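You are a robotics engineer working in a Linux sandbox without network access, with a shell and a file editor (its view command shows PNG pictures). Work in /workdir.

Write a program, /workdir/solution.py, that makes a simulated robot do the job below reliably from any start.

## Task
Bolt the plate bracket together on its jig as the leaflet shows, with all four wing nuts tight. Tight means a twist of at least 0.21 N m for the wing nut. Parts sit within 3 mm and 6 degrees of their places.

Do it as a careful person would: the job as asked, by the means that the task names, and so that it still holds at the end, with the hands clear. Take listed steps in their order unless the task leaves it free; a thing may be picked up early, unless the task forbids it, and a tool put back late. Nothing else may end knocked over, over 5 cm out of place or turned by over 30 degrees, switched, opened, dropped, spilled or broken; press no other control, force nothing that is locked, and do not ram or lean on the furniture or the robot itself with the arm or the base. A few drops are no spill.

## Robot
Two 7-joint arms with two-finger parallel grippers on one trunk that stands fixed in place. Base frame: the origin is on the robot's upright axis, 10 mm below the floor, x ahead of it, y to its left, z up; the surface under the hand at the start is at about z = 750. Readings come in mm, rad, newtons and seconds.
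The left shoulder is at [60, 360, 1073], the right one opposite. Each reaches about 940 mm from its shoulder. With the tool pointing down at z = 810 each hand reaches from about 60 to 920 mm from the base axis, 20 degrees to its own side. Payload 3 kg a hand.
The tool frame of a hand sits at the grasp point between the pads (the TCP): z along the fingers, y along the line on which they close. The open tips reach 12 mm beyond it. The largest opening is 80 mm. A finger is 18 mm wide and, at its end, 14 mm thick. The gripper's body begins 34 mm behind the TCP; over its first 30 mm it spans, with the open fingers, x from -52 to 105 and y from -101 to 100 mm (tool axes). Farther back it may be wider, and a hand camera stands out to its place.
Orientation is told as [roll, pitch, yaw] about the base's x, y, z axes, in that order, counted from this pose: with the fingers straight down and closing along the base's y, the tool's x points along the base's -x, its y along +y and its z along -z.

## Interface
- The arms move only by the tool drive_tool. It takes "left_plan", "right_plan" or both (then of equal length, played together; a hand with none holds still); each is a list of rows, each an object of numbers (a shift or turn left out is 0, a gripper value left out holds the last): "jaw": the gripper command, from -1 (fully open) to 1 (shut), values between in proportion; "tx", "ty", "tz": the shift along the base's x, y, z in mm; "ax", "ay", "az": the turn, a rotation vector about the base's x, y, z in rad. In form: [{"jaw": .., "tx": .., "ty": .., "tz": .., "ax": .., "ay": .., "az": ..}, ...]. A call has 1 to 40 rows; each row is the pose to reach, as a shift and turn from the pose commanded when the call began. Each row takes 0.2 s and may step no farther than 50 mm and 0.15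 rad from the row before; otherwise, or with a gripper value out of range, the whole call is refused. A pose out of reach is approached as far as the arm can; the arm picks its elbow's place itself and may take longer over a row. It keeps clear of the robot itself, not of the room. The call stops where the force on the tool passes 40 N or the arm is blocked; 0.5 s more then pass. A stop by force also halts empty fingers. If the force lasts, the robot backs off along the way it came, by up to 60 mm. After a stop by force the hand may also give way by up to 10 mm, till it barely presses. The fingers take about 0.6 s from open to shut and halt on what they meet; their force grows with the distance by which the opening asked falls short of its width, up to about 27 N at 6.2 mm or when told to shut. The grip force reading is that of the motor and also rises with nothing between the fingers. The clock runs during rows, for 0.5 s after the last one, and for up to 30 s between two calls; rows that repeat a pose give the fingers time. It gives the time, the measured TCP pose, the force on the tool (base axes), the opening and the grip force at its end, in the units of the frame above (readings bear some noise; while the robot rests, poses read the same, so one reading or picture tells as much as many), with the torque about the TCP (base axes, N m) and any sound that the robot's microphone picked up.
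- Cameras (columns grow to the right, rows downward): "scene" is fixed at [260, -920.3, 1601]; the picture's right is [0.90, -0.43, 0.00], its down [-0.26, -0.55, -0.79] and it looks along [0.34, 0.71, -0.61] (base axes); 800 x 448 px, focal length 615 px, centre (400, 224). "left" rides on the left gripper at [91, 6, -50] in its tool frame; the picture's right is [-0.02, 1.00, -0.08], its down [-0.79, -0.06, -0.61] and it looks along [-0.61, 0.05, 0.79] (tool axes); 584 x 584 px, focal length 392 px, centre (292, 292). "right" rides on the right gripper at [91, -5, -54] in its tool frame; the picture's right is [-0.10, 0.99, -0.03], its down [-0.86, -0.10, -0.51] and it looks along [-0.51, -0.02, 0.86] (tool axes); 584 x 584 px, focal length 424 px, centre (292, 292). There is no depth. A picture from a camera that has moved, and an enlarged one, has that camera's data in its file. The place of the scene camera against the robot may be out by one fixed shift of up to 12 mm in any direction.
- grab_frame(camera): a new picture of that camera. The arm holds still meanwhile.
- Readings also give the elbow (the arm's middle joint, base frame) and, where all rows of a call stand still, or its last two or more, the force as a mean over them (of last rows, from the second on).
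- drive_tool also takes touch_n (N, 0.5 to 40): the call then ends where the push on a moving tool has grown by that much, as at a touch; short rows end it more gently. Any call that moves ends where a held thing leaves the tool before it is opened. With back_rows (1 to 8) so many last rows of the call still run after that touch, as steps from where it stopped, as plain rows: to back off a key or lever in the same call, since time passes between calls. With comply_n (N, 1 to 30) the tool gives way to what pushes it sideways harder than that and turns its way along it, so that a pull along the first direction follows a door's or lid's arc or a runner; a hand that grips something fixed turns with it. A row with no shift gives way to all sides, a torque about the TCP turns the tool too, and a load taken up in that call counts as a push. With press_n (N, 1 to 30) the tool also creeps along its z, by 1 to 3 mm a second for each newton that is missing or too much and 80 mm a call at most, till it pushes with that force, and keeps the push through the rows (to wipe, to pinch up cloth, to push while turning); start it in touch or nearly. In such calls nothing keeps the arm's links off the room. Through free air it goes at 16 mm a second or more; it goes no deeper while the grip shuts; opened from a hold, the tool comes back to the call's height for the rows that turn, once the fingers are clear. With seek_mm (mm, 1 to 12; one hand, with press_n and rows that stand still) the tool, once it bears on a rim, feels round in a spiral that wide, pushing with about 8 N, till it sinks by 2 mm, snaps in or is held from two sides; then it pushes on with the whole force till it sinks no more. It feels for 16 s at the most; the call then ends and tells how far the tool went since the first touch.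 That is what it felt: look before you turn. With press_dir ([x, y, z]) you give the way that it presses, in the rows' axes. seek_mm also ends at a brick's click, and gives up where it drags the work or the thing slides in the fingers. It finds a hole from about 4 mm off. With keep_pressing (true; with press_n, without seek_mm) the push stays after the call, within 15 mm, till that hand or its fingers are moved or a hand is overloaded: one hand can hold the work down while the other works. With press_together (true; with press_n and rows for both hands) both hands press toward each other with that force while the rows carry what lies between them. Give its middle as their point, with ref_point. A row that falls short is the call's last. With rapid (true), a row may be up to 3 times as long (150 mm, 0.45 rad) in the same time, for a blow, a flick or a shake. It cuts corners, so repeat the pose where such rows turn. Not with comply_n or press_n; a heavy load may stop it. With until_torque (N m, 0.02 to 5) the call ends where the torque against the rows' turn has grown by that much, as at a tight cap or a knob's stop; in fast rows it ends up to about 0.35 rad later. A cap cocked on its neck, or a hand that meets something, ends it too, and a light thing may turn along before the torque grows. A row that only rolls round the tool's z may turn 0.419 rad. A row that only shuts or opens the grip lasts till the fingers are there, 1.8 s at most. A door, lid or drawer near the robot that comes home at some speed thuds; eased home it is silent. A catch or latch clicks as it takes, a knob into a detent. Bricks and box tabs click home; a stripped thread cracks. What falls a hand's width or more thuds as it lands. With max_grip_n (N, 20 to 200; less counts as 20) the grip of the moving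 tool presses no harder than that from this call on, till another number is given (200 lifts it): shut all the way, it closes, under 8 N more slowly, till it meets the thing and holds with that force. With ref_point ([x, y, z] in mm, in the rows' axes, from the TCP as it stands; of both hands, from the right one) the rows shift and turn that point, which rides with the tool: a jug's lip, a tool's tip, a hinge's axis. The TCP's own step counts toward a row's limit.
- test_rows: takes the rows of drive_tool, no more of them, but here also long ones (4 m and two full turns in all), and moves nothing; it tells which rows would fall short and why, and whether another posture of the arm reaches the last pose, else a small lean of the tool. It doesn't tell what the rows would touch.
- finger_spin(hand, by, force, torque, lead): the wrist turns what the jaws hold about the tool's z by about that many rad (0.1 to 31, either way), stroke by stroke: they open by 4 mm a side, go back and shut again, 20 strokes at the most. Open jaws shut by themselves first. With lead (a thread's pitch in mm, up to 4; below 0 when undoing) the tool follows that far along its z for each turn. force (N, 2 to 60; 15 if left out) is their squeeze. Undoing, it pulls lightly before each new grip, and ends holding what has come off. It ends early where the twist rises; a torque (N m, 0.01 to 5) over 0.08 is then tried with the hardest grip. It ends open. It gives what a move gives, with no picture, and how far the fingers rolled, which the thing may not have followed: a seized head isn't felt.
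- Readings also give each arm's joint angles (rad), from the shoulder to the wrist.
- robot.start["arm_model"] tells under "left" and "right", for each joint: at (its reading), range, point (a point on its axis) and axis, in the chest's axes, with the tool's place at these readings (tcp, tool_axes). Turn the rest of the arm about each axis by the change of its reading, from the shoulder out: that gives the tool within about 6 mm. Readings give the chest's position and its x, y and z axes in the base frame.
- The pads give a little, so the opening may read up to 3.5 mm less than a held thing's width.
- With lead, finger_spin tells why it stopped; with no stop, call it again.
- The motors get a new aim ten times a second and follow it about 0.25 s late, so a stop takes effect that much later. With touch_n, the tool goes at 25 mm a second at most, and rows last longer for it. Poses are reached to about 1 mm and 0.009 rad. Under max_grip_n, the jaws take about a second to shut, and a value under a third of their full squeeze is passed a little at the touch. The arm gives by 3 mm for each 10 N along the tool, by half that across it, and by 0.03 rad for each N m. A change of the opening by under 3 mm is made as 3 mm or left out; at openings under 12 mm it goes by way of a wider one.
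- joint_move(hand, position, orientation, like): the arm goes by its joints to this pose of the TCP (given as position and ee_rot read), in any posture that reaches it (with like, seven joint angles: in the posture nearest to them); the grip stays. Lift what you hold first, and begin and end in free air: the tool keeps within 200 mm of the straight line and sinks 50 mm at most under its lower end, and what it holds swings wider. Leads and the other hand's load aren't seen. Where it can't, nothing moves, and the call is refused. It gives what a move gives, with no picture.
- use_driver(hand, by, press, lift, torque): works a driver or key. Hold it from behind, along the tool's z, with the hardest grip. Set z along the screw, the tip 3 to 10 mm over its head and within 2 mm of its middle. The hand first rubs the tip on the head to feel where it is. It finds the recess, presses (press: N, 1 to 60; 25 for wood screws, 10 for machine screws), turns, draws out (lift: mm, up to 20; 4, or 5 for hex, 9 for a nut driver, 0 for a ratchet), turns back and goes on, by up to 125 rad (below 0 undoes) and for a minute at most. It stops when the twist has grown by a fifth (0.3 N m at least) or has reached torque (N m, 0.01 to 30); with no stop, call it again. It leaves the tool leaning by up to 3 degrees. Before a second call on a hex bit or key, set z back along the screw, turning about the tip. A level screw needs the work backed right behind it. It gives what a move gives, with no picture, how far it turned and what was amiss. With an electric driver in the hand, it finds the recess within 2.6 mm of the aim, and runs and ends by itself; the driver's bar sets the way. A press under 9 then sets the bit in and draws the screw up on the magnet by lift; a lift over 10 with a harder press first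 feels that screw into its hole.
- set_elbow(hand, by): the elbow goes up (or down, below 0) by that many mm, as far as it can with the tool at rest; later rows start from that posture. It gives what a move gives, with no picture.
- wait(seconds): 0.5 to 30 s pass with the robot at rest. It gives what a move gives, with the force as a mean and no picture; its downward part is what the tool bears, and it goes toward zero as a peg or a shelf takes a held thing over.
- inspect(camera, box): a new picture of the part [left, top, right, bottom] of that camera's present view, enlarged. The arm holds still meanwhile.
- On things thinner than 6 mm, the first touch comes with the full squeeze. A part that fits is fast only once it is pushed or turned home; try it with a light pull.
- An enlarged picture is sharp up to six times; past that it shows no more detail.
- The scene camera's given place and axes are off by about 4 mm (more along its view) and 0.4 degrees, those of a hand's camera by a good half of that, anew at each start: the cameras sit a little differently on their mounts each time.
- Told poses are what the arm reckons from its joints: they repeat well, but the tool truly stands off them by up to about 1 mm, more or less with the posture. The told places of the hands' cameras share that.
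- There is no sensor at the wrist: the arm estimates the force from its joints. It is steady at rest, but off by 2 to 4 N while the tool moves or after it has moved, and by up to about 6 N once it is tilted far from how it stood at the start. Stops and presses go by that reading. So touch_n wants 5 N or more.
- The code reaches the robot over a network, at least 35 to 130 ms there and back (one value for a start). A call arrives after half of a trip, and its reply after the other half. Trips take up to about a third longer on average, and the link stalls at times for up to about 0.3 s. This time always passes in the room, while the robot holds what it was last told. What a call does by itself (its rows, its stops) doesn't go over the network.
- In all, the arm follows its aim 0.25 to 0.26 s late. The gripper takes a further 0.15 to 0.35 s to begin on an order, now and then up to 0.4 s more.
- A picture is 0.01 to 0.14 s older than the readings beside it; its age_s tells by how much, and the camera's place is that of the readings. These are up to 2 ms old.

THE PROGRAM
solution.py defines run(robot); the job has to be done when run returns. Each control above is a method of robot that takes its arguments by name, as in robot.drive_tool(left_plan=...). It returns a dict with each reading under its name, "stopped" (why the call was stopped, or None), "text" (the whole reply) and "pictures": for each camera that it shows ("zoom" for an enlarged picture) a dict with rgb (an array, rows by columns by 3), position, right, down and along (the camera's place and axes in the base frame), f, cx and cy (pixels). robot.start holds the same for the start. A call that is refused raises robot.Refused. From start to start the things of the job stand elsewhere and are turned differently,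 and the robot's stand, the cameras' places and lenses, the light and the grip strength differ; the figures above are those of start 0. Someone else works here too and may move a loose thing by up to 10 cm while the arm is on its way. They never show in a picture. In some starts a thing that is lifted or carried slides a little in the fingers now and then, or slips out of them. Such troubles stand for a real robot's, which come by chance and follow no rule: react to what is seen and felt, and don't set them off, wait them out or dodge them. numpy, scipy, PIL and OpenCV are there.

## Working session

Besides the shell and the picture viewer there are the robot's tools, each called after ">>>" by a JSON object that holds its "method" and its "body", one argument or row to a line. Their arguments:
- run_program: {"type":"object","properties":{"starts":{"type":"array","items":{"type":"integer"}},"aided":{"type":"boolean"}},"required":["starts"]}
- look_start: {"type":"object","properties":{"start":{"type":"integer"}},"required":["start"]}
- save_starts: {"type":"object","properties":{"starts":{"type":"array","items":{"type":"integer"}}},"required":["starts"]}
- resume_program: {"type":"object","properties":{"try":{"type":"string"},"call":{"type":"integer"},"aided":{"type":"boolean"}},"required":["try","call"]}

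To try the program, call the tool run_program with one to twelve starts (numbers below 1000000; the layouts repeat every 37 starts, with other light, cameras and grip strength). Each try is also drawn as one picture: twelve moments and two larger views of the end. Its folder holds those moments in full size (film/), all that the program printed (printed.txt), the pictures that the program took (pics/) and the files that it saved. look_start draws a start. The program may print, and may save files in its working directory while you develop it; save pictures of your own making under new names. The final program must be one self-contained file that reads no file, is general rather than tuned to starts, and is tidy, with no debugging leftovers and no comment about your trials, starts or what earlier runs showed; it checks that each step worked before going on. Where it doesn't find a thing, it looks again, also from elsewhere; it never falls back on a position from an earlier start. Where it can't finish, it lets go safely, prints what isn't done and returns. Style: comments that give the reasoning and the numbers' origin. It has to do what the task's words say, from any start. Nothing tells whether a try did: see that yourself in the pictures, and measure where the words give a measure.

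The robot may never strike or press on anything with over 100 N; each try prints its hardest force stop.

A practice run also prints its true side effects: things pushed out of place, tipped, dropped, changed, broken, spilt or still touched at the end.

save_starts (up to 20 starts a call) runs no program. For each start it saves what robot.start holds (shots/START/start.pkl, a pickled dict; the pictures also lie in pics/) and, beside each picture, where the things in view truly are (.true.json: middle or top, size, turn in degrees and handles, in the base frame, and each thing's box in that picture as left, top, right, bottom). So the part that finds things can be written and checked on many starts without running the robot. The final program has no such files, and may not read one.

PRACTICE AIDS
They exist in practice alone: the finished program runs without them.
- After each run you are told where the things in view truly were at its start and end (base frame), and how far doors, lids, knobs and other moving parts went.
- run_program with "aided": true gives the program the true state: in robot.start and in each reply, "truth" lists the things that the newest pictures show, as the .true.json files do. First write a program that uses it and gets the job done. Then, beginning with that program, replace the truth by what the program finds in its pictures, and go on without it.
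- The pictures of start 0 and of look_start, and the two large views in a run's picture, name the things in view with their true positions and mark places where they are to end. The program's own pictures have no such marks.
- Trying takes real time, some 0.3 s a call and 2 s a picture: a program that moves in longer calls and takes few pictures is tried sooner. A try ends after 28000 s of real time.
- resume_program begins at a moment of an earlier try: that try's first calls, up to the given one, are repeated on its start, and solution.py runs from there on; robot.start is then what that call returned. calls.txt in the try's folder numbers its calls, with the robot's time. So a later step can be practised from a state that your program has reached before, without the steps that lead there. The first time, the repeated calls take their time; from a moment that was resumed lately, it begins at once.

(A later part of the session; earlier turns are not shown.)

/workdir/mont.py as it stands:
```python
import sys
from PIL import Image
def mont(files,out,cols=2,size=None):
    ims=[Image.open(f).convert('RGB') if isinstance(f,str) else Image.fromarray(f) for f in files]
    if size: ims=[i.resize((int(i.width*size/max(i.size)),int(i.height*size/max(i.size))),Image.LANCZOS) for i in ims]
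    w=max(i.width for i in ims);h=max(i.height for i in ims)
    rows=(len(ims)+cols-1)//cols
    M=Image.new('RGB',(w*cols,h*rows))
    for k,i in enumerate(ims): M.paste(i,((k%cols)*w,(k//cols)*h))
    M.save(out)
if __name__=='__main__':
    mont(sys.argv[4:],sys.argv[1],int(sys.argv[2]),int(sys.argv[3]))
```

>>> {"method": "run_program", "body": {
  "starts": [225,227,235,224,230,234,236,237,238,239],
  "aided": true
}}

```text
start 225: the program ran to its end; ended at 2235 s after 987 calls; force stops 0; side effects: none; picture: runs/052_start225/film.png
truly, at the start (base frame, mm): slim bracket plate middle [576.0, 227.0, 770.0], turned 86.0 degrees; grey felt liner middle [680.0, 421.0, 771.0], turned 163.0 degrees; slim bracket plate middle [694.0, 535.0, 770.0], turned 180.0 degrees; long bolt middle [682.0, 21.0, 774.0], turned -166.0 degrees; white spacer middle [620.0, -153.0, 762.0], turned 156.0 degrees; wide washer middle [614.0, 54.0, 765.0], turned -105.0 degrees; long bolt middle [460.0, -48.0, 765.0], turned -123.0 degrees; white spacer middle [780.0, 119.0, 762.0], turned 177.0 degrees; wide washer middle [611.0, -4.0, 765.0], turned 90.0 degrees; long bolt middle [671.0, 60.0, 774.0], turned -172.0 degrees; white spacer middle [629.0, 243.0, 762.0], turned -98.0 degrees; wide washer middle [606.0, -61.0, 765.0], turned -96.0 degrees; long bolt middle [811.0, 157.0, 774.0], turned -69.0 degrees; white spacer middle [546.0, 4.0, 762.0], turned -55.0 degrees; wide washer middle [603.0, -119.0, 765.0], turned -101.0 degrees; wing nut middle [709.0, 2.0, 761.0], turned 109.0 degrees
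truly, at the end (base frame, mm): slim bracket plate middle [710.0, 219.0, 802.0], turned 86.0 degrees; grey felt liner middle [710.0, 218.0, 782.0], turned 86.0 degrees; slim bracket plate middle [711.0, 219.0, 778.0], turned 86.0 degrees; long bolt middle [705.0, 128.0, 792.0], turned 140.0 degrees; wide washer middle [716.0, 308.0, 804.0], turned -78.0 degrees; white spacer middle [717.0, 308.0, 792.0], turned 93.0 degrees; long bolt middle [717.0, 308.0, 792.0], turned 138.0 degrees; white spacer middle [704.0, 129.0, 792.0], turned -101.0 degrees; wide washer middle [708.0, 188.0, 804.0], turned -79.0 degrees; long bolt middle [713.0, 248.0, 792.0], turned -100.0 degrees; wide washer middle [712.0, 248.0, 804.0], turned -59.0 degrees; wing nut middle [713.0, 248.0, 818.0], turned -87.0 degrees; wing nut middle [717.0, 308.0, 818.0], turned 99.0 degrees; label middle [609.0, -492.0, 820.0], turned -94.0 degrees; mailer left front ear middle [473.0, -688.0, 747.0], turned to -0.0 degrees (shut 90.0, open 0.0); mailer left inner wall middle [565.0, -615.0, 747.0], turned to 0.0 degrees (shut 90.0, open 0.0)
truly, parts that move: mailer left front ear turns from 90 (shut) to 0 (open) degrees: -0 at the start, -0 to -0 on the way, -0 at the end; mailer left inner wall turns from 90 (shut) to 0 (open) degrees: 0 at the start, 0 to 0 on the way, 0 at the end
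[985] The bracket is bolted together, with all four wing nuts tight.
[987] fitted 19 real 3864 MB 432

start 227: the program ran to its end; ended at 2954 s after 1232 calls; force stops 0; side effects: none; picture: runs/052_start227/film.png
truly, at the start (base frame, mm): slim bracket plate middle [570.0, 254.0, 762.0], turned 88.0 degrees; grey felt liner middle [668.0, 454.0, 763.0], turned 172.0 degrees; slim bracket plate middle [674.0, 557.0, 762.0], turned -1.0 degrees; long bolt middle [632.0, 258.0, 766.0], turned 102.0 degrees; white spacer middle [475.0, -91.0, 755.0], turned 141.0 degrees; wide washer middle [613.0, 82.0, 758.0], turned -64.0 degrees; long bolt middle [632.0, 234.0, 766.0], turned -107.0 degrees; white spacer middle [769.0, -34.0, 755.0], turned 137.0 degrees; wide washer middle [612.0, 25.0, 758.0], turned 106.0 degrees; long bolt middle [794.0, -151.0, 757.0], turned -14.0 degrees; white spacer middle [471.0, -54.0, 755.0], turned 32.0 degrees; wide washer middle [609.0, -33.0, 758.0], turned -110.0 degrees; long bolt middle [634.0, 114.0, 766.0], turned 141.0 degrees; white spacer middle [482.0, -30.0, 755.0], turned -167.0 degrees; wide washer middle [606.0, -91.0, 758.0], turned 74.0 degrees; wing nut middle [490.0, 218.0, 753.0], turned -116.0 degrees
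truly, at the end (base frame, mm): slim bracket plate middle [705.0, 250.0, 770.0], turned 88.0 degrees; grey felt liner middle [705.0, 250.0, 774.0], turned 88.0 degrees; slim bracket plate middle [705.0, 250.0, 794.0], turned -92.0 degrees; long bolt middle [708.0, 339.0, 784.0], turned 140.0 degrees; wide washer middle [708.0, 339.0, 797.0], turned -31.0 degrees; long bolt middle [701.0, 159.0, 784.0], turned -157.0 degrees; white spacer middle [709.0, 340.0, 785.0], turned -178.0 degrees; wide washer middle [701.0, 159.0, 797.0], turned 82.0 degrees; wide washer middle [704.0, 219.0, 797.0], turned -76.0 degrees; long bolt middle [704.0, 219.0, 784.0], turned 141.0 degrees; wing nut middle [704.0, 219.0, 810.0], turned -89.0 degrees; wing nut middle [708.0, 339.0, 810.0], turned -79.0 degrees; wing nut middle [701.0, 159.0, 810.0], turned 86.0 degrees; wing nut middle [706.0, 279.0, 810.0], turned -83.0 degrees; mailer left front ear middle [494.0, -663.0, 739.0], turned to -0.0 degrees (shut 90.0, open 0.0); label middle [623.0, -463.0, 813.0], turned -92.0 degrees
truly, parts that move: mailer left front ear turns from 90 (shut) to 0 (open) degrees: -0 at the start, -0 to -0 on the way, -0 at the end
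[1230] The bracket is bolted together, with all four wing nuts tight.
[1232] fitted 19 real 4637 MB 433

start 235: the program ran to its end; ended at 2044 s after 855 calls; force stops 0; side effects: none; picture: runs/052_start235/film.png
truly, at the start (base frame, mm): slim bracket plate middle [501.0, 158.0, 772.0], turned 89.0 degrees; grey felt liner middle [594.0, 355.0, 773.0], turned 172.0 degrees; slim bracket plate middle [604.0, 464.0, 772.0], turned -162.0 degrees; long bolt middle [760.0, -148.0, 751.0], turned -140.0 degrees; white spacer middle [414.0, -191.0, 764.0], turned 4.0 degrees; wide washer middle [549.0, -12.0, 767.0], turned 85.0 degrees; long bolt middle [717.0, 22.0, 776.0], turned 108.0 degrees; white spacer middle [485.0, -34.0, 764.0], turned 124.0 degrees; wide washer middle [548.0, -70.0, 767.0], turned -90.0 degrees; long bolt middle [670.0, 10.0, 776.0], turned 51.0 degrees; white spacer middle [736.0, -219.0, 764.0], turned -25.0 degrees; wide washer middle [547.0, -128.0, 767.0], turned -101.0 degrees; long bolt middle [579.0, 1.0, 776.0], turned 79.0 degrees; white spacer middle [399.0, -111.0, 755.0], turned -145.0 degrees; wide washer middle [547.0, -186.0, 767.0], turned 91.0 degrees; wing nut middle [736.0, 101.0, 763.0], turned 135.0 degrees
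truly, at the end (base frame, mm): slim bracket plate middle [636.0, 157.0, 780.0], turned 89.0 degrees; grey felt liner middle [636.0, 157.0, 784.0], turned 90.0 degrees; slim bracket plate middle [636.0, 157.0, 804.0], turned 89.0 degrees; long bolt middle [637.0, 247.0, 794.0], turned -98.0 degrees; wide washer middle [634.0, 67.0, 806.0], turned 84.0 degrees; long bolt middle [635.0, 127.0, 794.0], turned 83.0 degrees; wide washer middle [635.0, 127.0, 806.0], turned -91.0 degrees; long bolt middle [635.0, 67.0, 794.0], turned 23.0 degrees; wide washer middle [636.0, 187.0, 806.0], turned -60.0 degrees; long bolt middle [636.0, 187.0, 794.0], turned 23.0 degrees; white spacer middle [637.0, 247.0, 794.0], turned -104.0 degrees; wide washer middle [636.0, 247.0, 806.0], turned 135.0 degrees; wing nut middle [637.0, 247.0, 820.0], turned 93.0 degrees; wing nut middle [636.0, 187.0, 820.0], turned -94.0 degrees; wing nut middle [635.0, 127.0, 820.0], turned -99.0 degrees; label middle [573.0, -558.0, 823.0], turned -91.0 degrees
[852] The bracket is bolted together, with all four wing nuts tight.
[855] fitted 19 real 3828 MB 435

start 224: the program ran to its end; ended at 2351 s after 995 calls; force stops 0; side effects: none; picture: runs/052_start224/film.png
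truly, at the start (base frame, mm): slim bracket plate middle [630.0, 230.0, 772.0], turned 95.0 degrees; grey felt liner middle [710.0, 442.0, 773.0], turned 166.0 degrees; slim bracket plate middle [696.0, 554.0, 772.0], turned 4.0 degrees; long bolt middle [589.0, 175.0, 776.0], turned -56.0 degrees; white spacer middle [534.0, 143.0, 756.0], turned -84.0 degrees; wide washer middle [701.0, 69.0, 767.0], turned -88.0 degrees; long bolt middle [853.0, 356.0, 776.0], turned -22.0 degrees; white spacer middle [829.0, -151.0, 756.0], turned -168.0 degrees; wide washer middle [707.0, 10.0, 767.0], turned -69.0 degrees; long bolt middle [597.0, -98.0, 776.0], turned 161.0 degrees; white spacer middle [640.0, -79.0, 764.0], turned 35.0 degrees; wide washer middle [714.0, -47.0, 767.0], turned 112.0 degrees; long bolt middle [850.0, 160.0, 776.0], turned -136.0 degrees; white spacer middle [641.0, -157.0, 764.0], turned 166.0 degrees; wide washer middle [720.0, -104.0, 767.0], turned 110.0 degrees; wing nut middle [770.0, 20.0, 763.0], turned -120.0 degrees
truly, at the end (base frame, mm): slim bracket plate middle [768.0, 248.0, 780.0], turned 96.0 degrees; grey felt liner middle [767.0, 247.0, 784.0], turned 96.0 degrees; slim bracket plate middle [767.0, 247.0, 804.0], turned -84.0 degrees; long bolt middle [777.0, 158.0, 794.0], turned -90.0 degrees; white spacer middle [764.0, 277.0, 794.0], turned -159.0 degrees; wide washer middle [776.0, 157.0, 806.0], turned -84.0 degrees; long bolt middle [764.0, 277.0, 794.0], turned -30.0 degrees; white spacer middle [758.0, 336.0, 794.0], turned -51.0 degrees; wide washer middle [771.0, 217.0, 806.0], turned -115.0 degrees; wide washer middle [764.0, 277.0, 806.0], turned 141.0 degrees; long bolt middle [757.0, 336.0, 794.0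], turned -151.0 degrees; wide washer middle [757.0, 336.0, 806.0], turned -159.0 degrees; wing nut middle [770.0, 217.0, 820.0], turned -89.0 degrees; wing nut middle [757.0, 336.0, 820.0], turned 102.0 degrees; wing nut middle [764.0, 277.0, 820.0], turned -83.0 degrees; wing nut middle [777.0, 158.0, 820.0], turned -92.0 degrees
[993] The bracket is bolted together, with all four wing nuts tight.
[995] fitted 19 real 4111 MB 424

start 230: the program ran to its end; ended at 1709 s after 698 calls; force stops 0; side effects: none; picture: runs/052_start230/film.png
truly, at the start (base frame, mm): slim bracket plate middle [520.0, 70.0, 762.0], turned -96.0 degrees; grey felt liner middle [640.0, 263.0, 763.0], turned 5.0 degrees; slim bracket plate middle [647.0, 366.0, 762.0], turned 12.0 degrees; long bolt middle [748.0, -147.0, 757.0], turned -170.0 degrees; white spacer middle [439.0, 63.0, 754.0], turned -133.0 degrees; wide washer middle [552.0, -105.0, 757.0], turned 98.0 degrees; long bolt middle [622.0, -250.0, 766.0], turned 86.0 degrees; white spacer middle [398.0, -275.0, 754.0], turned 162.0 degrees; wide washer middle [546.0, -162.0, 757.0], turned -112.0 degrees; long bolt middle [550.0, -310.0, 766.0], turned 52.0 degrees; white spacer middle [379.0, -188.0, 746.0], turned -105.0 degrees; wide washer middle [540.0, -221.0, 757.0], turned -107.0 degrees; long bolt middle [544.0, -333.0, 757.0], turned -116.0 degrees; white spacer middle [470.0, -83.0, 754.0], turned 77.0 degrees; wide washer middle [534.0, -277.0, 757.0], turned -87.0 degrees; wing nut middle [404.0, -116.0, 745.0], turned 33.0 degrees
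truly, at the end (base frame, mm): slim bracket plate middle [655.0, 56.0, 770.0], turned -96.0 degrees; grey felt liner middle [655.0, 56.0, 774.0], turned -96.0 degrees; slim bracket plate middle [655.0, 56.0, 794.0], turned -96.0 degrees; long bolt middle [645.0, -34.0, 784.0], turned 138.0 degrees; white spacer middle [645.0, -34.0, 784.0], turned -124.0 degrees; wide washer middle [645.0, -34.0, 796.0], turned 99.0 degrees; long bolt middle [652.0, 26.0, 784.0], turned 17.0 degrees; wide washer middle [658.0, 85.0, 796.0], turned -92.0 degrees; white spacer middle [665.0, 145.0, 784.0], turned -21.0 degrees; wide washer middle [665.0, 145.0, 796.0], turned -81.0 degrees; long bolt middle [664.0, 145.0, 784.0], turned -104.0 degrees; white spacer middle [651.0, 26.0, 784.0], turned 94.0 degrees; wing nut middle [664.0, 145.0, 810.0], turned -99.0 degrees; wing nut middle [652.0, 26.0, 810.0], turned -108.0 degrees; wing nut middle [645.0, -34.0, 810.0], turned -111.0 degrees; wing nut middle [658.0, 85.0, 810.0], turned -102.0 degrees
[696] The bracket is bolted together, with all four wing nuts tight.
[698] fitted 19 real 3443 MB 410

start 234: the program ran to its end; ended at 1628 s after 709 calls; force stops 0; side effects: none; picture: runs/052_start234/film.png
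truly, at the start (base frame, mm): slim bracket plate middle [499.0, 268.0, 771.0], turned -84.0 degrees; grey felt liner middle [570.0, 477.0, 772.0], turned -17.0 degrees; slim bracket plate middle [567.0, 585.0, 771.0], turned -173.0 degrees; long bolt middle [408.0, 198.0, 766.0], turned 147.0 degrees; white spacer middle [700.0, 87.0, 763.0], turned 61.0 degrees; wide washer middle [565.0, 104.0, 766.0], turned -88.0 degrees; long bolt middle [656.0, -81.0, 775.0], turned -150.0 degrees; white spacer middle [688.0, 40.0, 763.0], turned -120.0 degrees; wide washer middle [571.0, 46.0, 766.0], turned -96.0 degrees; long bolt middle [714.0, 267.0, 775.0], turned 139.0 degrees; white spacer middle [730.0, 23.0, 763.0], turned 71.0 degrees; wide washer middle [576.0, -11.0, 766.0], turned 90.0 degrees; long bolt middle [624.0, -36.0, 775.0], turned -4.0 degrees; white spacer middle [746.0, -87.0, 763.0], turned 135.0 degrees; wide washer middle [582.0, -69.0, 766.0], turned -100.0 degrees; wing nut middle [523.0, -109.0, 762.0], turned -48.0 degrees
truly, at the end (base frame, mm): slim bracket plate middle [633.0, 282.0, 779.0], turned -85.0 degrees; grey felt liner middle [633.0, 282.0, 783.0], turned -85.0 degrees; slim bracket plate middle [633.0, 281.0, 802.0], turned 96.0 degrees; long bolt middle [630.0, 312.0, 793.0], turned 149.0 degrees; white spacer middle [642.0, 192.0, 793.0], turned 66.0 degrees; wide washer middle [624.0, 371.0, 805.0], turned -70.0 degrees; long bolt middle [624.0, 371.0, 793.0], turned -92.0 degrees; wing nut middle [642.0, 192.0, 819.0], turned -91.0 degrees; wing nut middle [624.0, 371.0, 819.0], turned -77.0 degrees; wing nut middle [630.0, 312.0, 819.0], turned -81.0 degrees; wing nut middle [636.0, 252.0, 819.0], turned -88.0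 degrees; mailer left front ear middle [547.0, -651.0, 748.0], turned to -0.0 degrees (shut 90.0, open 0.0); label middle [648.0, -435.0, 821.0], turned -84.0 degrees; mailer left inner wall middle [625.0, -564.0, 748.0], turned to 0.0 degrees (shut 90.0, open 0.0); mailer left wall top middle [628.0, -598.0, 748.0], turned to 0.0 degrees (shut 90.0, open 0.0); mailer left outer wall middle [632.0, -633.0, 748.0], turned to -0.0 degrees (shut 90.0, open 0.0)
truly, parts that move: mailer left front ear turns from 90 (shut) to 0 (open) degrees: -0 at the start, -0 to -0 on the way, -0 at the end; mailer left inner wall turns from 90 (shut) to 0 (open) degrees: 0 at the start, 0 to 0 on the way, 0 at the end; mailer left wall top turns from 90 (shut) to 0 (open) degrees: 0 at the start, 0 to 0 on the way, 0 at the end; mailer left outer wall turns from 90 (shut) to 0 (open) degrees: -0 at the start, -0 to -0 on the way, -0 at the end
[707] The bracket is bolted together, with all four wing nuts tight.
[709] fitted 19 real 3322 MB 446

start 236: the program ran to its end; ended at 3616 s after 1577 calls; force stops 0; side effects: none; picture: runs/052_start236/film.png
truly, at the start (base frame, mm): slim bracket plate middle [524.0, 26.0, 759.0], turned -96.0 degrees; grey felt liner middle [639.0, 216.0, 760.0], turned 164.0 degrees; slim bracket plate middle [658.0, 319.0, 759.0], turned -28.0 degrees; long bolt middle [583.0, -123.0, 763.0], turned -116.0 degrees; white spacer middle [724.0, -216.0, 751.0], turned 5.0 degrees; wide washer middle [554.0, -148.0, 754.0], turned -68.0 degrees; long bolt middle [749.0, 11.0, 763.0], turned -62.0 degrees; white spacer middle [583.0, 7.0, 751.0], turned -47.0 degrees; wide washer middle [546.0, -206.0, 754.0],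 turned 91.0 degrees; long bolt middle [437.0, -288.0, 763.0], turned 22.0 degrees; white spacer middle [501.0, -97.0, 751.0], turned 92.0 degrees; wide washer middle [540.0, -264.0, 754.0], turned -114.0 degrees; long bolt middle [692.0, -396.0, 754.0], turned 151.0 degrees; white spacer middle [748.0, -47.0, 751.0], turned 49.0 degrees; wide washer middle [533.0, -321.0, 754.0], turned -116.0 degrees; wing nut middle [537.0, 179.0, 750.0], turned -126.0 degrees
truly, at the end (base frame, mm): slim bracket plate middle [658.0, 10.0, 791.0], turned -96.0 degrees; grey felt liner middle [659.0, 10.0, 771.0], turned 83.0 degrees; slim bracket plate middle [659.0, 9.0, 767.0], turned -97.0 degrees; long bolt middle [648.0, -79.0, 781.0], turned -157.0 degrees; white spacer middle [662.0, 39.0, 781.0], turned 23.0 degrees; wide washer middle [662.0, 40.0, 793.0], turned -52.0 degrees; long bolt middle [669.0, 99.0, 781.0], turned 83.0 degrees; white spacer middle [648.0, -80.0, 781.0], turned -50.0 degrees; wide washer middle [648.0, -79.0, 793.0], turned 94.0 degrees; white spacer middle [655.0, -21.0, 781.0], turned 129.0 degrees; wide washer middle [648.0, -79.0, 794.0], turned -96.0 degrees; white spacer middle [668.0, 99.0, 781.0], turned 53.0 degrees; wide washer middle [655.0, -20.0, 793.0], turned -97.0 degrees; wing nut middle [538.0, 181.0, 749.0], turned -126.0 degrees; wing nut middle [500.0, -144.0, 749.0], turned 77.0 degrees; wing nut middle [676.0, -359.0, 749.0], turned -60.0 degrees
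[1577] fitted 14 real 4797 MB 462

start 237: the program ran to its end; ended at 1655 s after 635 calls; force stops 0; side effects: none; picture: runs/052_start237/film.png
truly, at the start (base frame, mm): slim bracket plate middle [449.0, 202.0, 757.0], turned 85.0 degrees; grey felt liner middle [567.0, 395.0, 758.0], turned -179.0 degrees; slim bracket plate middle [572.0, 499.0, 757.0], turned -22.0 degrees; long bolt middle [414.0, -39.0, 761.0], turned 175.0 degrees; white spacer middle [529.0, -187.0, 749.0], turned 40.0 degrees; wide washer middle [484.0, 28.0, 752.0], turned -82.0 degrees; long bolt middle [364.0, 167.0, 761.0], turned 23.0 degrees; white spacer middle [646.0, -151.0, 749.0], turned -144.0 degrees; wide washer middle [478.0, -30.0, 752.0], turned -112.0 degrees; long bolt middle [436.0, 25.0, 761.0], turned -126.0 degrees; white spacer middle [673.0, 87.0, 749.0], turned -120.0 degrees; wide washer middle [472.0, -88.0, 752.0], turned 89.0 degrees; long bolt middle [424.0, -91.0, 761.0], turned -93.0 degrees; white spacer middle [337.0, -63.0, 749.0], turned 91.0 degrees; wide washer middle [466.0, -146.0, 752.0], turned 84.0 degrees; wing nut middle [361.0, 97.0, 748.0], turned 16.0 degrees
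truly, at the end (base frame, mm): slim bracket plate middle [582.0, 188.0, 768.0], turned 84.0 degrees; grey felt liner middle [580.0, 189.0, 771.0], turned 84.0 degrees; slim bracket plate middle [450.0, 203.0, 757.0], turned -96.0 degrees; white spacer middle [582.0, 279.0, 781.0], turned 84.0 degrees; wide washer middle [484.0, 28.0, 752.0], turned -82.0 degrees; white spacer middle [570.0, 160.0, 781.0], turned -122.0 degrees; wide washer middle [478.0, -30.0, 752.0], turned -112.0 degrees; white spacer middle [564.0, 100.0, 781.0], turned -123.0 degrees; wide washer middle [472.0, -88.0, 752.0], turned 89.0 degrees; white spacer middle [576.0, 219.0, 781.0], turned 124.0 degrees; wide washer middle [466.0, -146.0, 752.0], turned 84.0 degrees; wing nut middle [363.0, 98.0, 747.0], turned 16.0 degrees; wing nut middle [690.0, 61.0, 741.0], turned -67.0 degrees; wing nut middle [524.0, -115.0, 747.0], turned -4.0 degrees; wing nut middle [621.0, -224.0, 741.0], turned 163.0 degrees; label middle [459.0, -517.0, 807.0], turned -96.0 degrees
[632] Not finished: too many tries have failed. Parts still to fit: {'plate': 1, 'washer': 4, 'wing nut': 4}. Wing nuts tight: 0 of 4.
[635] fitted 10 real 3164 MB 428

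start 238: the simulator could not run this start; take another

start 239: the program ran to its end; ended at 1536 s after 688 calls; force stops 0; side effects: none; picture: runs/052_start239/film.png
truly, at the start (base frame, mm): slim bracket plate middle [601.0, 261.0, 763.0], turned 96.0 degrees; grey felt liner middle [674.0, 464.0, 764.0], turned 11.0 degrees; slim bracket plate middle [664.0, 575.0, 763.0], turned -163.0 degrees; long bolt middle [557.0, 72.0, 767.0], turned -170.0 degrees; white spacer middle [641.0, -110.0, 755.0], turned -3.0 degrees; wide washer middle [668.0, 97.0, 758.0], turned -73.0 degrees; long bolt middle [842.0, 159.0, 767.0], turned 79.0 degrees; white spacer middle [523.0, 189.0, 755.0], turned 173.0 degrees; wide washer middle [674.0, 40.0, 758.0], turned -90.0 degrees; long bolt middle [848.0, 291.0, 758.0], turned 16.0 degrees; white spacer middle [684.0, -119.0, 755.0], turned -150.0 degrees; wide washer middle [681.0, -18.0, 758.0], turned -90.0 degrees; long bolt middle [778.0, -21.0, 767.0], turned 130.0 degrees; white spacer middle [540.0, 130.0, 755.0], turned -107.0 degrees; wide washer middle [687.0, -75.0, 758.0], turned 98.0 degrees; wing nut middle [572.0, -31.0, 754.0], turned 25.0 degrees
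truly, at the end (base frame, mm): slim bracket plate middle [736.0, 276.0, 771.0], turned 96.0 degrees; grey felt liner middle [736.0, 276.0, 775.0], turned -84.0 degrees; slim bracket plate middle [735.0, 275.0, 795.0], turned 96.0 degrees; long bolt middle [745.0, 186.0, 785.0], turned 150.0 degrees; wide washer middle [732.0, 305.0, 797.0], turned -54.0 degrees; long bolt middle [732.0, 306.0, 785.0], turned 89.0 degrees; white spacer middle [744.0, 187.0, 785.0], turned 172.0 degrees; wide washer middle [744.0, 186.0, 797.0], turned -70.0 degrees; long bolt middle [738.0, 246.0, 785.0], turned 29.0 degrees; wide washer middle [738.0, 245.0, 797.0], turned -69.0 degrees; long bolt middle [726.0, 365.0, 785.0], turned 88.0 degrees; white spacer middle [738.0, 246.0, 785.0], turned -99.0 degrees; wide washer middle [726.0, 365.0, 797.0], turned 120.0 degrees; wing nut middle [745.0, 186.0, 811.0], turned -89.0 degrees; wing nut middle [738.0, 246.0, 811.0], turned 94.0 degrees; wing nut middle [726.0, 365.0, 811.0], turned -75.0 degrees
[685] The bracket is bolted together, with all four wing nuts tight.
[688] fitted 19 real 3360 MB 404
```

```bash
cd /workdir; for s in 225 227 235 224 230 234 236 237 239; do echo "== $s inj $(grep -c INJECT runs/052_start$s/log.txt) setbacks $(grep -c 'Trying' runs/052_start$s/log.txt)"; done; ls runs/052_start238 2>/dev/null | head -3; grep -n -e '!!' -e note_fitted runs/052_start237/log.txt | cut -c1-150 | tail -30
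```

```text
== 225 inj 4 setbacks 10
== 227 inj 17 setbacks 21
== 235 inj 7 setbacks 8
== 224 inj 9 setbacks 12
== 230 inj 1 setbacks 2
== 234 inj 3 setbacks 6
== 236 inj 7 setbacks 22
== 237 inj 5 setbacks 14
== 239 inj 3 setbacks 3
d0003.jpg
d0005.jpg
d0007.jpg
50: 119  252.2    note_fitted -> bolt 1 real 373 (0.0s)
66: 139  289.4    note_fitted -> bolt 2 real 405 (0.0s)
81: 158  320.7    note_fitted -> bolt 3 real 433 (0.0s)
95: 177  352.9    note_fitted -> bolt 4 real 460 (0.0s)
106: 190  379.7  !! Trying again: the left arm was stopped on its way: INJECTED.
131: 230  449.9    note_fitted -> plate 5 real 558 (0.0s)
145: 248  481.2    note_fitted -> liner 6 real 586 (0.0s)
162: 266  513.4    note_fitted -> spacer 7 real 619 (0.0s)
178: 285  550.6    note_fitted -> spacer 8 real 649 (0.0s)
189: 299  583.7  !! Trying again: the left arm was stopped on its way: INJECTED.
195: 310  603.1  !! Trying again: no spacer is where one was seen.
217: 339  647.1    note_fitted -> spacer 9 real 737 (0.0s)
231: 357  681.3    note_fitted -> spacer 10 real 767 (0.0s)
240: 369  702.4  !! Trying again: the left arm was stopped on its way up: INJECTED.
255: 387  737.1  !! Trying again: the left arm was stopped on its way: INJECTED.
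261: 398  759.7  !! Trying again: no plate is where one was seen.
270: 411  851.0  !! Trying again: no plate was found that can be taken.
284: 430  952.2  !! Trying again: the fingers didn't take the plate as planned.
295: 455 1032.7  !! Trying again: the fingers didn't take the plate as planned.
307: 479 1095.7  !! Trying again: the fingers didn't take the plate as planned.
331: 522 1265.2  !! Trying again: the fingers didn't take the plate as planned.
342: 547 1352.8  !! Trying again: the fingers didn't take the plate as planned.
353: 572 1424.3  !! Trying again: the fingers didn't take the plate as planned.
398: 632 1645.6  !! Trying again: the left arm was stopped on its way down: INJECTED.
399: 632 1645.6  !! Not finished: too many tries have failed. Parts still to fit: {'plate': 1, 'washer': 4, 'wing nut': 4}. Wing nuts tight: 0 of 4.
401: 635 1654.8  !! fitted 10 real 3164 MB 428
```

```bash
cd /workdir && grep -e '!!' -e note_fitted runs/052_start236/log.txt | cut -c1-130 | tail -32
```

```text
 262  550.0  !! Trying again: the right arm was stopped on its way up: INJECTED.
 298  622.4    note_fitted -> bolt 2 real 814 (0.0s)
 333  706.9  !! Trying again: the left arm was stopped on its way: INJECTED.
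 369  799.1    note_fitted -> bolt 3 real 2341 (0.0s)
 412  954.3  !! Trying again: no bolt is where one was seen.
 430 1021.2  !! Trying again: no bolt is where one was seen.
 447 1096.2  !! Trying again: no bolt is where one was seen.
 494 1239.0  !! Trying again: the left arm was stopped on its way: INJECTED.
 525 1322.3    note_fitted -> bolt 4 real 2837 (0.0s)
 543 1360.6    note_fitted -> plate 5 real 2880 (0.0s)
 556 1391.6  !! Trying again: the left arm was stopped on its way: INJECTED.
 606 1519.2    note_fitted -> liner 6 real 3035 (0.0s)
 624 1560.7    note_fitted -> spacer 7 real 3075 (0.0s)
 645 1609.8    note_fitted -> spacer 8 real 3122 (0.0s)
 663 1650.2    note_fitted -> spacer 9 real 3157 (0.0s)
 681 1683.8    note_fitted -> spacer 10 real 3185 (0.0s)
 699 1717.9    note_fitted -> plate 11 real 3221 (0.0s)
 713 1758.4  !! Trying again: the left arm was stopped on its way: INJECTED.
 730 1799.6  !! Trying again: the right arm was stopped on its way up: INJECTED.
 815 1992.2    note_fitted -> washer 12 real 3477 (0.0s)
 833 2029.5    note_fitted -> washer 13 real 3531 (0.0s)
 852 2071.8    note_fitted -> washer 14 real 3570 (0.0s)
 920 2220.8  !! Trying again: no washer was found that can be taken.
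 987 2356.0  !! Trying again: no washer was found that can be taken.
1064 2531.6  !! Trying again: no washer was found that can be taken.
1135 2689.4  !! Trying again: no washer was found that can be taken.
1206 2842.1  !! Trying again: no washer was found that can be taken.
1273 2976.8  !! Trying again: no washer was found that can be taken.
1352 3146.3  !! Trying again: no washer was found that can be taken.
1437 3329.9  !! Trying again: no washer was found that can be taken.
1510 3482.4  !! Trying again: no washer was found that can be taken.
1577 3615.2  !! fitted 14 real 4797 MB 462
```

```bash
cd /workdir && tail -8 runs/052_start238/log.txt | cut -c1-200; grep -e '!!' -e note_fitted runs/052_start238/log.txt | cut -c1-130 | tail -4; W=140 ./lg 052 236 700 816 "grep -v -e survey -e choose -e 'None .0'" | head -60
```

```text
 420  744.3  choose washer [-30.   48.6]
 424  752.5  measure -> left None [0.11] (0.5s)
 424  752.5  !! Trying again: no washer is where one was seen.
 427  759.2  see_jig -> left [ 1.47 -0.73  0.  ] t0.0 y-0.5 [0.68] (0.2s)
 427  759.2  check_stack 
 427  759.2  survey 
 427  759.2  survey -> ['washer'] (0.0s)
 427  759.2  survey 
 382  678.1    note_fitted -> washer 12 real 816 (0.0s)
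 395  702.2  !! Trying again: the left arm was stopped on its way: INJECTED.
 417  740.4  !! Trying again: the left arm was stopped on its way: INJECTED.
 424  752.5  !! Trying again: no washer is where one was seen.
704 measure -> left [-85.2 -228.3 10.12] t1.4 y-22.0 [0.97]
704 move -> fit washer at [-85.2 -228.3 10.12] t1.4 y-22.0 cost 1.3 grip 0.4 L [-85.2 -228.3 19.92] lean0 roll4
708 lower -> 0.3 L [-85.2 -228.3 19.92] lean0 roll4
711 pick -> w 16.8 hold [0.0 0. 10.02]
713 . {} F [0.5, 0.8, -1.2] T [-0.19, 0.1, 0.0] w 0.0 at [0.1 -90.3 91.22] 
713 !! Trying again: the left arm was stopped on its way: INJECTED.
716 see_jig -> left [1.3 0.3 0. ] t0.0 y0.0 [0.62]
716 check_stack 
716 choose washer [-90. 48.6]
722 measure -> right [-2.8 -90.8 54.25] t44.0 y18.1 [0.8]
722 move -> fit washer at [-2.8 -90.8 54.69] t44.0 y18.1 cost 3.4 grip 2.0 R [-8.1 -90.0 62.89] lean32 roll139
726 lower -> 1.1 R [-8.1 -90.0 62.89] lean32 roll139
730 . {} F [2.1, -1.3, -0.6] T [-0.05, -0.13, 0.05] w 0.0 at [-8.7 -89.9 94.11] 
730 !! Trying again: the right arm was stopped on its way up: INJECTED.
733 see_jig -> right [-0.7 -1.3 -0. ] t0.0 y0.1 [0.95]
733 check_stack 
733 survey 
733 survey -> ['washer']
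733 survey 
736 identify -> [14.7 38.7 56.7 ] None [0.23, 0.14]
743 identify -> [182.9 -295.2 -0.9 ] None [0.32, 0.32]
748 identify -> [-47.2 -78.3 8.44] None [0.23, 0.34]
749 identify -> [-221.9 52.7 8.33] None [0.37, 0.26]
752 identify -> [138.8 119.1 -0.55] None [0.34, 0.23]
772 identify -> [-224.4 -389.7 -1.13] None [0.96, 0.17]
795 survey -> ['washer']
795 choose washer [-90. 48.6]
795 move -> fit washer at [-84.8 -286.8 9.75] t0.0 y-0.0 cost 1.3 grip 0.4 R [-84.8 -286.8 19.55] lean0 roll-56
795 move -> fit washer at [-84.8 -344.9 9.74] t0.1 y-0.0 cost 1.3 grip 0.4 R [-84.8 -344.9 19.54] lean0 roll-50
795 move -> fit washer at [-84.5 -170.6 9.74] t0.1 y-0.0 cost 1.7 grip 0.8 R [-84.5 -170.6 19.54] lean0 roll-38
800 measure -> right [-86.2 -287.4 9.39] t1.8 y-1.6 [0.96]
800 move -> fit washer at [-86.2 -287.4 9.39] t1.8 y-1.6 cost 1.4 grip 0.4 R [-86.2 -287.5 19.19] lean0 roll64
804 lower -> -0.1 R [-86.2 -287.5 19.19] lean0 roll64
807 pick -> w 16.8 hold [-0.4 0.0 9.73]
809 check_hold -> [0.1 -0.3 0.07] [0.4 0.0 0.39] [0.94]
810 line_up -> part at [-1.3 -91.4 59.12] t0.2 y14.9 [0.94, 0.39]
811 . {'touch_n': 8.0} F [0.9, -0.3, 2.5] T [0.18, 0.0, 0.06] w 16.8 at [-2.1 -91.4 62.71] ['stopped in row 4 (right hand): the force on the
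812 lower -> 0.6 R [-1.8 -91.6 61.81] lean2 roll66
815 note_fitted -> washer 12 real 3477
815 fit -> ['[-0.8 -91.1 49.77] t1.4 y15.0'] [0.88]
815 choose washer [-30. 48.6]
815 move -> fit washer at [-84.8 -344.9 9.74] t0.1 y-0.0 cost 1.3 grip 0.4 R [-84.8 -344.9 19.54] lean0 roll-50
815 move -> fit washer at [-84.5 -170.6 9.74] t0.1 y-0.0 cost 1.7 grip 0.8 L [-84.5 -170.6 19.54] lean0 roll31
```

```bash
cd /workdir && cat lg; W=150 ./lg 052 237 357 640 | grep -v -e survey -e choose -e see_jig -e check_stack | head -90
```

```text
#!/bin/bash
# lg RUN START FROM TO [grep -v pattern]
awk -v a=$3 -v b=$4 '$1>=a&&$1<=b' /workdir/runs/$1_start$2/log.txt | grep -v "settle_at\|joint_move\|check_hold w\| pick $\|${5:-XXXX}" | sed -E 's/np.float64//g; s/ \([0-9.]+s\)$//; s/^ *([0-9]+) +[0-9.]+ /\1 /; s/ +/ /g; s/\[ /[/g; s/(\.[0-9])[0-9]+ /\1 /g; s/; the commanded pose.*//; s/drive_tool //' | cut -c1-${W:-170}
357 note_fitted -> spacer 10 real 767
357 fit -> ['[0.5 90.5 31.4 ] t0.2 y60.3'] [0.97]
357 move -> fit plate at [-43.9 307.4 13.5 ] t1.1 y74.1 cost 0.0 grip 0.0 L [-43.9 307.4 19.47] lean0 roll-37
361 measure -> left [-44.0 307.9 13.67] t0.2 y73.9 [0.79]
361 move -> fit plate at [-44.0 307.9 13.67] t0.2 y73.9 cost 0.0 grip 0.0 L [-44.0 307.9 20.14] lean0 roll-37
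365 lower -> -0.1 L [-44.0 307.9 20.14] lean0 roll-37
369 . {} F [1.4, 0.8, -0.1] T [0.02, 0.12, -0.1] w 0.0 at [-44.4 307.7 90.64] 
369 !! Trying again: the left arm was stopped on its way up: INJECTED.
374 identify_sheet -> plate [-42.3 311.1 12.91] t0.5 y72.6 0.81
374 move -> fit plate at [-42.3 311.1 12.91] t0.5 y72.6 cost 0.0 grip 0.0 L [-42.3 311.0 19.28] lean0 roll-39
378 measure -> left [-42.2 311.1 13.91] t0.3 y72.7 [0.87]
378 move -> fit plate at [-42.2 311.1 13.91] t0.3 y72.7 cost 0.0 grip 0.0 L [-42.2 311.1 20.33] lean0 roll-38
382 lower -> -0.3 L [-42.2 311.1 20.33] lean0 roll-38
385 pick -> w 54.8 hold [0.1 -0. 6.03]
387 . {} F [1.0, -0.5, 0.1] T [0.14, 0.13, 0.07] w 0.0 at [-0.0 0.1 91.03] 
387 !! Trying again: the left arm was stopped on its way: INJECTED.
394 measure -> left None [0.49]
398 measure -> left None [0.36]
398 !! Trying again: no plate is where one was seen.
403 identify_sheet -> plate [-246.9 -162.9 22.22] t64.1 y178.5 0.54
407 measure -> left None [0.18]
411 !! Trying again: no plate was found that can be taken.
416 identify_sheet -> plate [-44.3 33.4 15.76] t35.7 y179.7 0.81
420 measure -> left [-44.5 33.7 16.54] t36.5 y179.9 [0.79]
420 move -> shift plate at [-44.5 33.7 16.88] t36.5 y179.9 cost 9.8 grip 5.5 L [-26.4 122.1 34.21] lean25 roll-90
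424 measure -> left [-44.4 33.8 16.29] t36.5 y179.9 [0.77]
424 move -> shift plate at [-44.4 33.8 16.88] t36.5 y179.9 cost 9.8 grip 5.5 L [-26.4 122.2 34.25] lean25 roll-90
428 lower -> 0.1 L [-26.4 122.2 34.25] lean25 roll-90
430 !! Trying again: the fingers didn't take the plate as planned.
441 measure -> left None [0.27]
445 measure -> left [-44.3 33.9 16.02] t36.4 y179.9 [0.68]
445 move -> shift plate at [-44.3 33.9 16.71] t36.4 y179.9 cost 10.0 grip 5.7 L [-26.2 121.9 34.2 ] lean24 roll89
449 measure -> left [-44.4 33.9 16.41] t36.5 y179.9 [0.8]
449 move -> shift plate at [-44.4 33.9 16.86] t36.5 y179.9 cost 9.9 grip 5.6 L [-26.4 121.9 34.28] lean24 roll89
453 lower -> 0.3 L [-26.4 121.9 34.28] lean24 roll89
455 !! Trying again: the fingers didn't take the plate as planned.
465 measure -> left None [0.43]
469 measure -> left [-42.9 34.0 16.62] t37.5 y179.9 [0.77]
469 move -> shift plate at [-42.9 34.0 17.18] t37.5 y179.9 cost 10.4 grip 6.1 L [-25.1 122.4 34.93] lean25 roll-89
473 measure -> left [-42.7 34.1 17.01] t37.6 y179.8 [0.82]
473 move -> shift plate at [-42.7 34.1 18.01] t37.6 y179.8 cost 10.3 grip 6.1 L [-24.9 122.5 35.84] lean25 roll-89
477 lower -> -0.0 L [-24.9 122.5 35.84] lean25 roll-89
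479 !! Trying again: the fingers didn't take the plate as planned.
490 measure -> left None [0.37]
494 measure -> left [-44.3 34.2 16.58] t36.6 y179.8 [0.82]
494 move -> shift plate at [-44.3 34.2 16.86] t36.6 y179.8 cost 10.9 grip 6.6 L [-26.2 122.2 34.3 ] lean24 roll89
498 measure -> left [-44.3 34.3 16.45] t36.5 y179.8 [0.81]
498 move -> shift plate at [-44.3 34.3 16.79] t36.5 y179.8 cost 10.9 grip 6.6 L [-26.2 122.2 34.27] lean24 roll89
498 nudge -> L [-45.7 -89.6 22.31] lean0 roll-157 None way [0.0 20. -0.01]
501 lower -> 0.1 L [-45.7 -89.6 22.31] lean0 roll-157
508 identify_sheet -> plate [-45.4 47.7 14.68] t34.1 y179.8 0.82
512 measure -> left [-45.9 47.9 15.97] t35.1 y180.0 [0.77]
512 move -> shift plate at [-45.9 47.9 16.53] t35.1 y180.0 cost 10.2 grip 6.0 L [-27.7 136.3 33.48] lean25 roll-91
516 measure -> left [-46.0 47.8 15.92] t35.1 y180.0 [0.75]
516 move -> shift plate at [-46.0 47.8 16.66] t35.1 y180.0 cost 10.2 grip 5.9 L [-27.9 136.2 33.71] lean25 roll-91
520 lower -> -0.1 L [-27.9 136.2 33.71] lean25 roll-91
522 !! Trying again: the fingers didn't take the plate as planned.
533 measure -> left None [0.38]
537 measure -> left [-46.1 47.8 15.7 ] t34.9 y179.8 [0.8]
537 move -> shift plate at [-46.1 47.8 16.69] t34.9 y179.8 cost 10.4 grip 6.1 L [-27.5 135.7 33.63] lean24 roll88
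541 measure -> left [-46.1 47.8 15.75] t34.8 y179.8 [0.81]
541 move -> shift plate at [-46.1 47.8 16.67] t34.8 y179.8 cost 10.4 grip 6.2 L [-27.5 135.7 33.57] lean24 roll88
545 lower -> 0.2 L [-27.5 135.7 33.57] lean24 roll88
547 !! Trying again: the fingers didn't take the plate as planned.
558 measure -> left None [0.44]
562 measure -> left [-45.7 48.1 16.03] t35.1 y180.0 [0.77]
562 move -> shift plate at [-45.7 48.1 16.58] t35.1 y180.0 cost 11.2 grip 6.9 L [-27.5 136.5 33.57] lean25 roll-91
566 measure -> left [-45.6 48.1 15.73] t35.1 y180.0 [0.79]
566 move -> shift plate at [-45.6 48.1 16.54] t35.1 y180.0 cost 11.2 grip 6.9 L [-27.4 136.6 33.49] lean25 roll-91
570 lower -> -0.6 L [-27.4 136.6 33.49] lean25 roll-91
572 !! Trying again: the fingers didn't take the plate as planned.
579 measure -> left None [0.48]
583 measure -> left [-44.6 48.2 16.68] t36.3 y179.8 [0.83]
583 move -> shift plate at [-44.6 48.2 16.72] t36.3 y179.8 cost 11.0 grip 6.7 L [-26.7 136.1 34.38] lean24 roll88
587 measure -> left [-44.7 48.3 16.93] t35.6 y179.8 [0.78]
587 move -> shift plate at [-44.7 48.3 16.7] t35.6 y179.8 cost 11.2 grip 6.9 L [-26.6 136.2 34.09] lean24 roll88
587 nudge -> L [-2.5 51.2 41.97] lean0 roll-83 None way [-110. 0.2 -0.04]
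590 lower -> 0.1 L [-2.5 51.2 41.97] lean0 roll-83
597 identify_sheet -> plate [-56.1 48.7 6.71] t16.6 y180.0 0.87
601 measure -> left [-56.1 48.7 7.25] t15.6 y180.0 [0.74]
601 move -> none
605 measure -> left [-56.1 48.7 7.19] t15.6 y180.0 [0.74]
605 move -> none
605 move -> none
605 nudge -> L [-59.1 37.5 25.99] lean15 roll40 5 way [-70. 0.0 -0.02]
608 lower -> -0.2 L [-59.1 37.5 25.99] lean15 roll40
609 . {'press_n': 5, 'press_dir': [0, 0, -1]} F [1.5, 0.6, 1.9] T [0.19, 0.21, 0.0] w 0.0 at [-129.5 37.5 15.98] 
615 identify_sheet -> plate [-87.8 49.5 -2.18] t1.4 y-178.8 0.93
615 move -> none
619 measure -> left [-87.8 49.3 -0.04] t0.1 y-178.9 [0.77]
```

```bash
cd /workdir && ./tr 052 237 426 432;./tr 052 237 453 456; W=150 ./lg 052 237 619 640 | head -20;  R=runs/052_start237; python3 mont.py tmp/m.png 3 450 $R/d0392.jpg $R/d0394.jpg $R/d0398.jpg $R/d0422.jpg $R/d0426.jpg $R/d0619.jpg
```

```text
427 946.3 l at [-26.5 122.3 48.2] r-90 err [0.1 -0.1 0.1] [0.3 0. 0.3] F [-0.9 -2.1 0.7] -0.15 w 29.8 
428 948.1 l at [-26.4 122.5 34.4] r-90 err [-0. -0.3 -0.1] [0.3 0. 0.3] F [-1.4 0.3 -0.1] 0.14 w 29.8 
429 950.0 l at [-27.4 122.2 37. ] r-90 err [1. -0.1 -2.7] [-0. -0.8 0.2] F [-5.6 0.3 9.2] 0.18 w 8.4 
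430 952.2 l at [-27.4 122.3 36.7] r-90 err [1. -0.2 -2.4] [-0.1 -0.9 0.2] F [-1. -0.5 0. ] 0.02 w 29.6 
431 954.2 l at [-26.6 122.5 103.1] r-90 err [0.1 -0.3 -0.6] [0.1 0.2 0.2] F [-1.4 -3.4 1.1] -0.15 w 29.6 
432 959.4 l at [-61.6 -19.2 300.4] r34 err [0. -0.3 -0.4] [-0.3 0.2 0.2] F [-1.2 -0.4 2.6] -0.03 w 69.6 
453 1028.6 l at [-25.9 122.3 34.6] r89 err [-0.5 -0.3 -0.3] [-0. -0.1 0.1] F [0.8 -2. 0.6] 0.02 w 29.6 
454 1030.4 l at [-27. 122.2 37.1] r89 err [0.6 -0.4 -2.8] [-0.1 -0.9 0.2] F [-3.9 -2.2 7.7] -0.19 w 8.0 
455 1032.7 l at [-27.3 122.1 37.1] r89 err [0.9 -0.3 -2.8] [0. -0.9 0.2] F [-0.2 -2.6 -0.1] -0.1 w 29.6 
456 1034.8 l at [-26.3 122.2 102.4] r89 err [-0.1 -0.3 -0.7] [0.2 -0.2 0.3] F [-0.9 -0.8 0.4] -0.14 w 29.6 
619 measure -> left [-87.8 49.3 -0.04] t0.1 y-178.9 [0.77]
619 move -> shift plate at [-87.8 49.3 0.19] t0.1 y-178.9 cost 5.4 grip 2.3 L [-89.5 137.3 11.22] lean0 roll-91
623 . {'touch_n': 8.0} F [0.7, 0.1, 0.2] T [0.23, 0.01, -0.04] w 64.0 at [-89.0 137.2 12.67] ['stopped in row 5 (left hand): the force on the tool cha
624 lower -> 1.1 L [-89.5 137.3 11.22] lean0 roll-91
627 pick -> w 54.8 hold [-88.3 -0. 12.2 ]
628 check_hold -> [0. -0.1 -0.24] [-0.3 0.2 0.09] [0.67]
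630 check_hold -> [0.0 -0.1 -0.07] [-0. -0.1 -0.01] [0.68]
632 . {} F [1.2, 0.0, 1.2] T [0.28, 0.24, -0.1] w 0.0 at [-136.5 88.4 40.07] 
632 !! Trying again: the left arm was stopped on its way down: INJECTED.
632 !! Not finished: too many tries have failed. Parts still to fit: {'plate': 1, 'washer': 4, 'wing nut': 4}. Wing nuts tight: 0 of 4.
635 !! fitted 10 real 3164 MB 428
```

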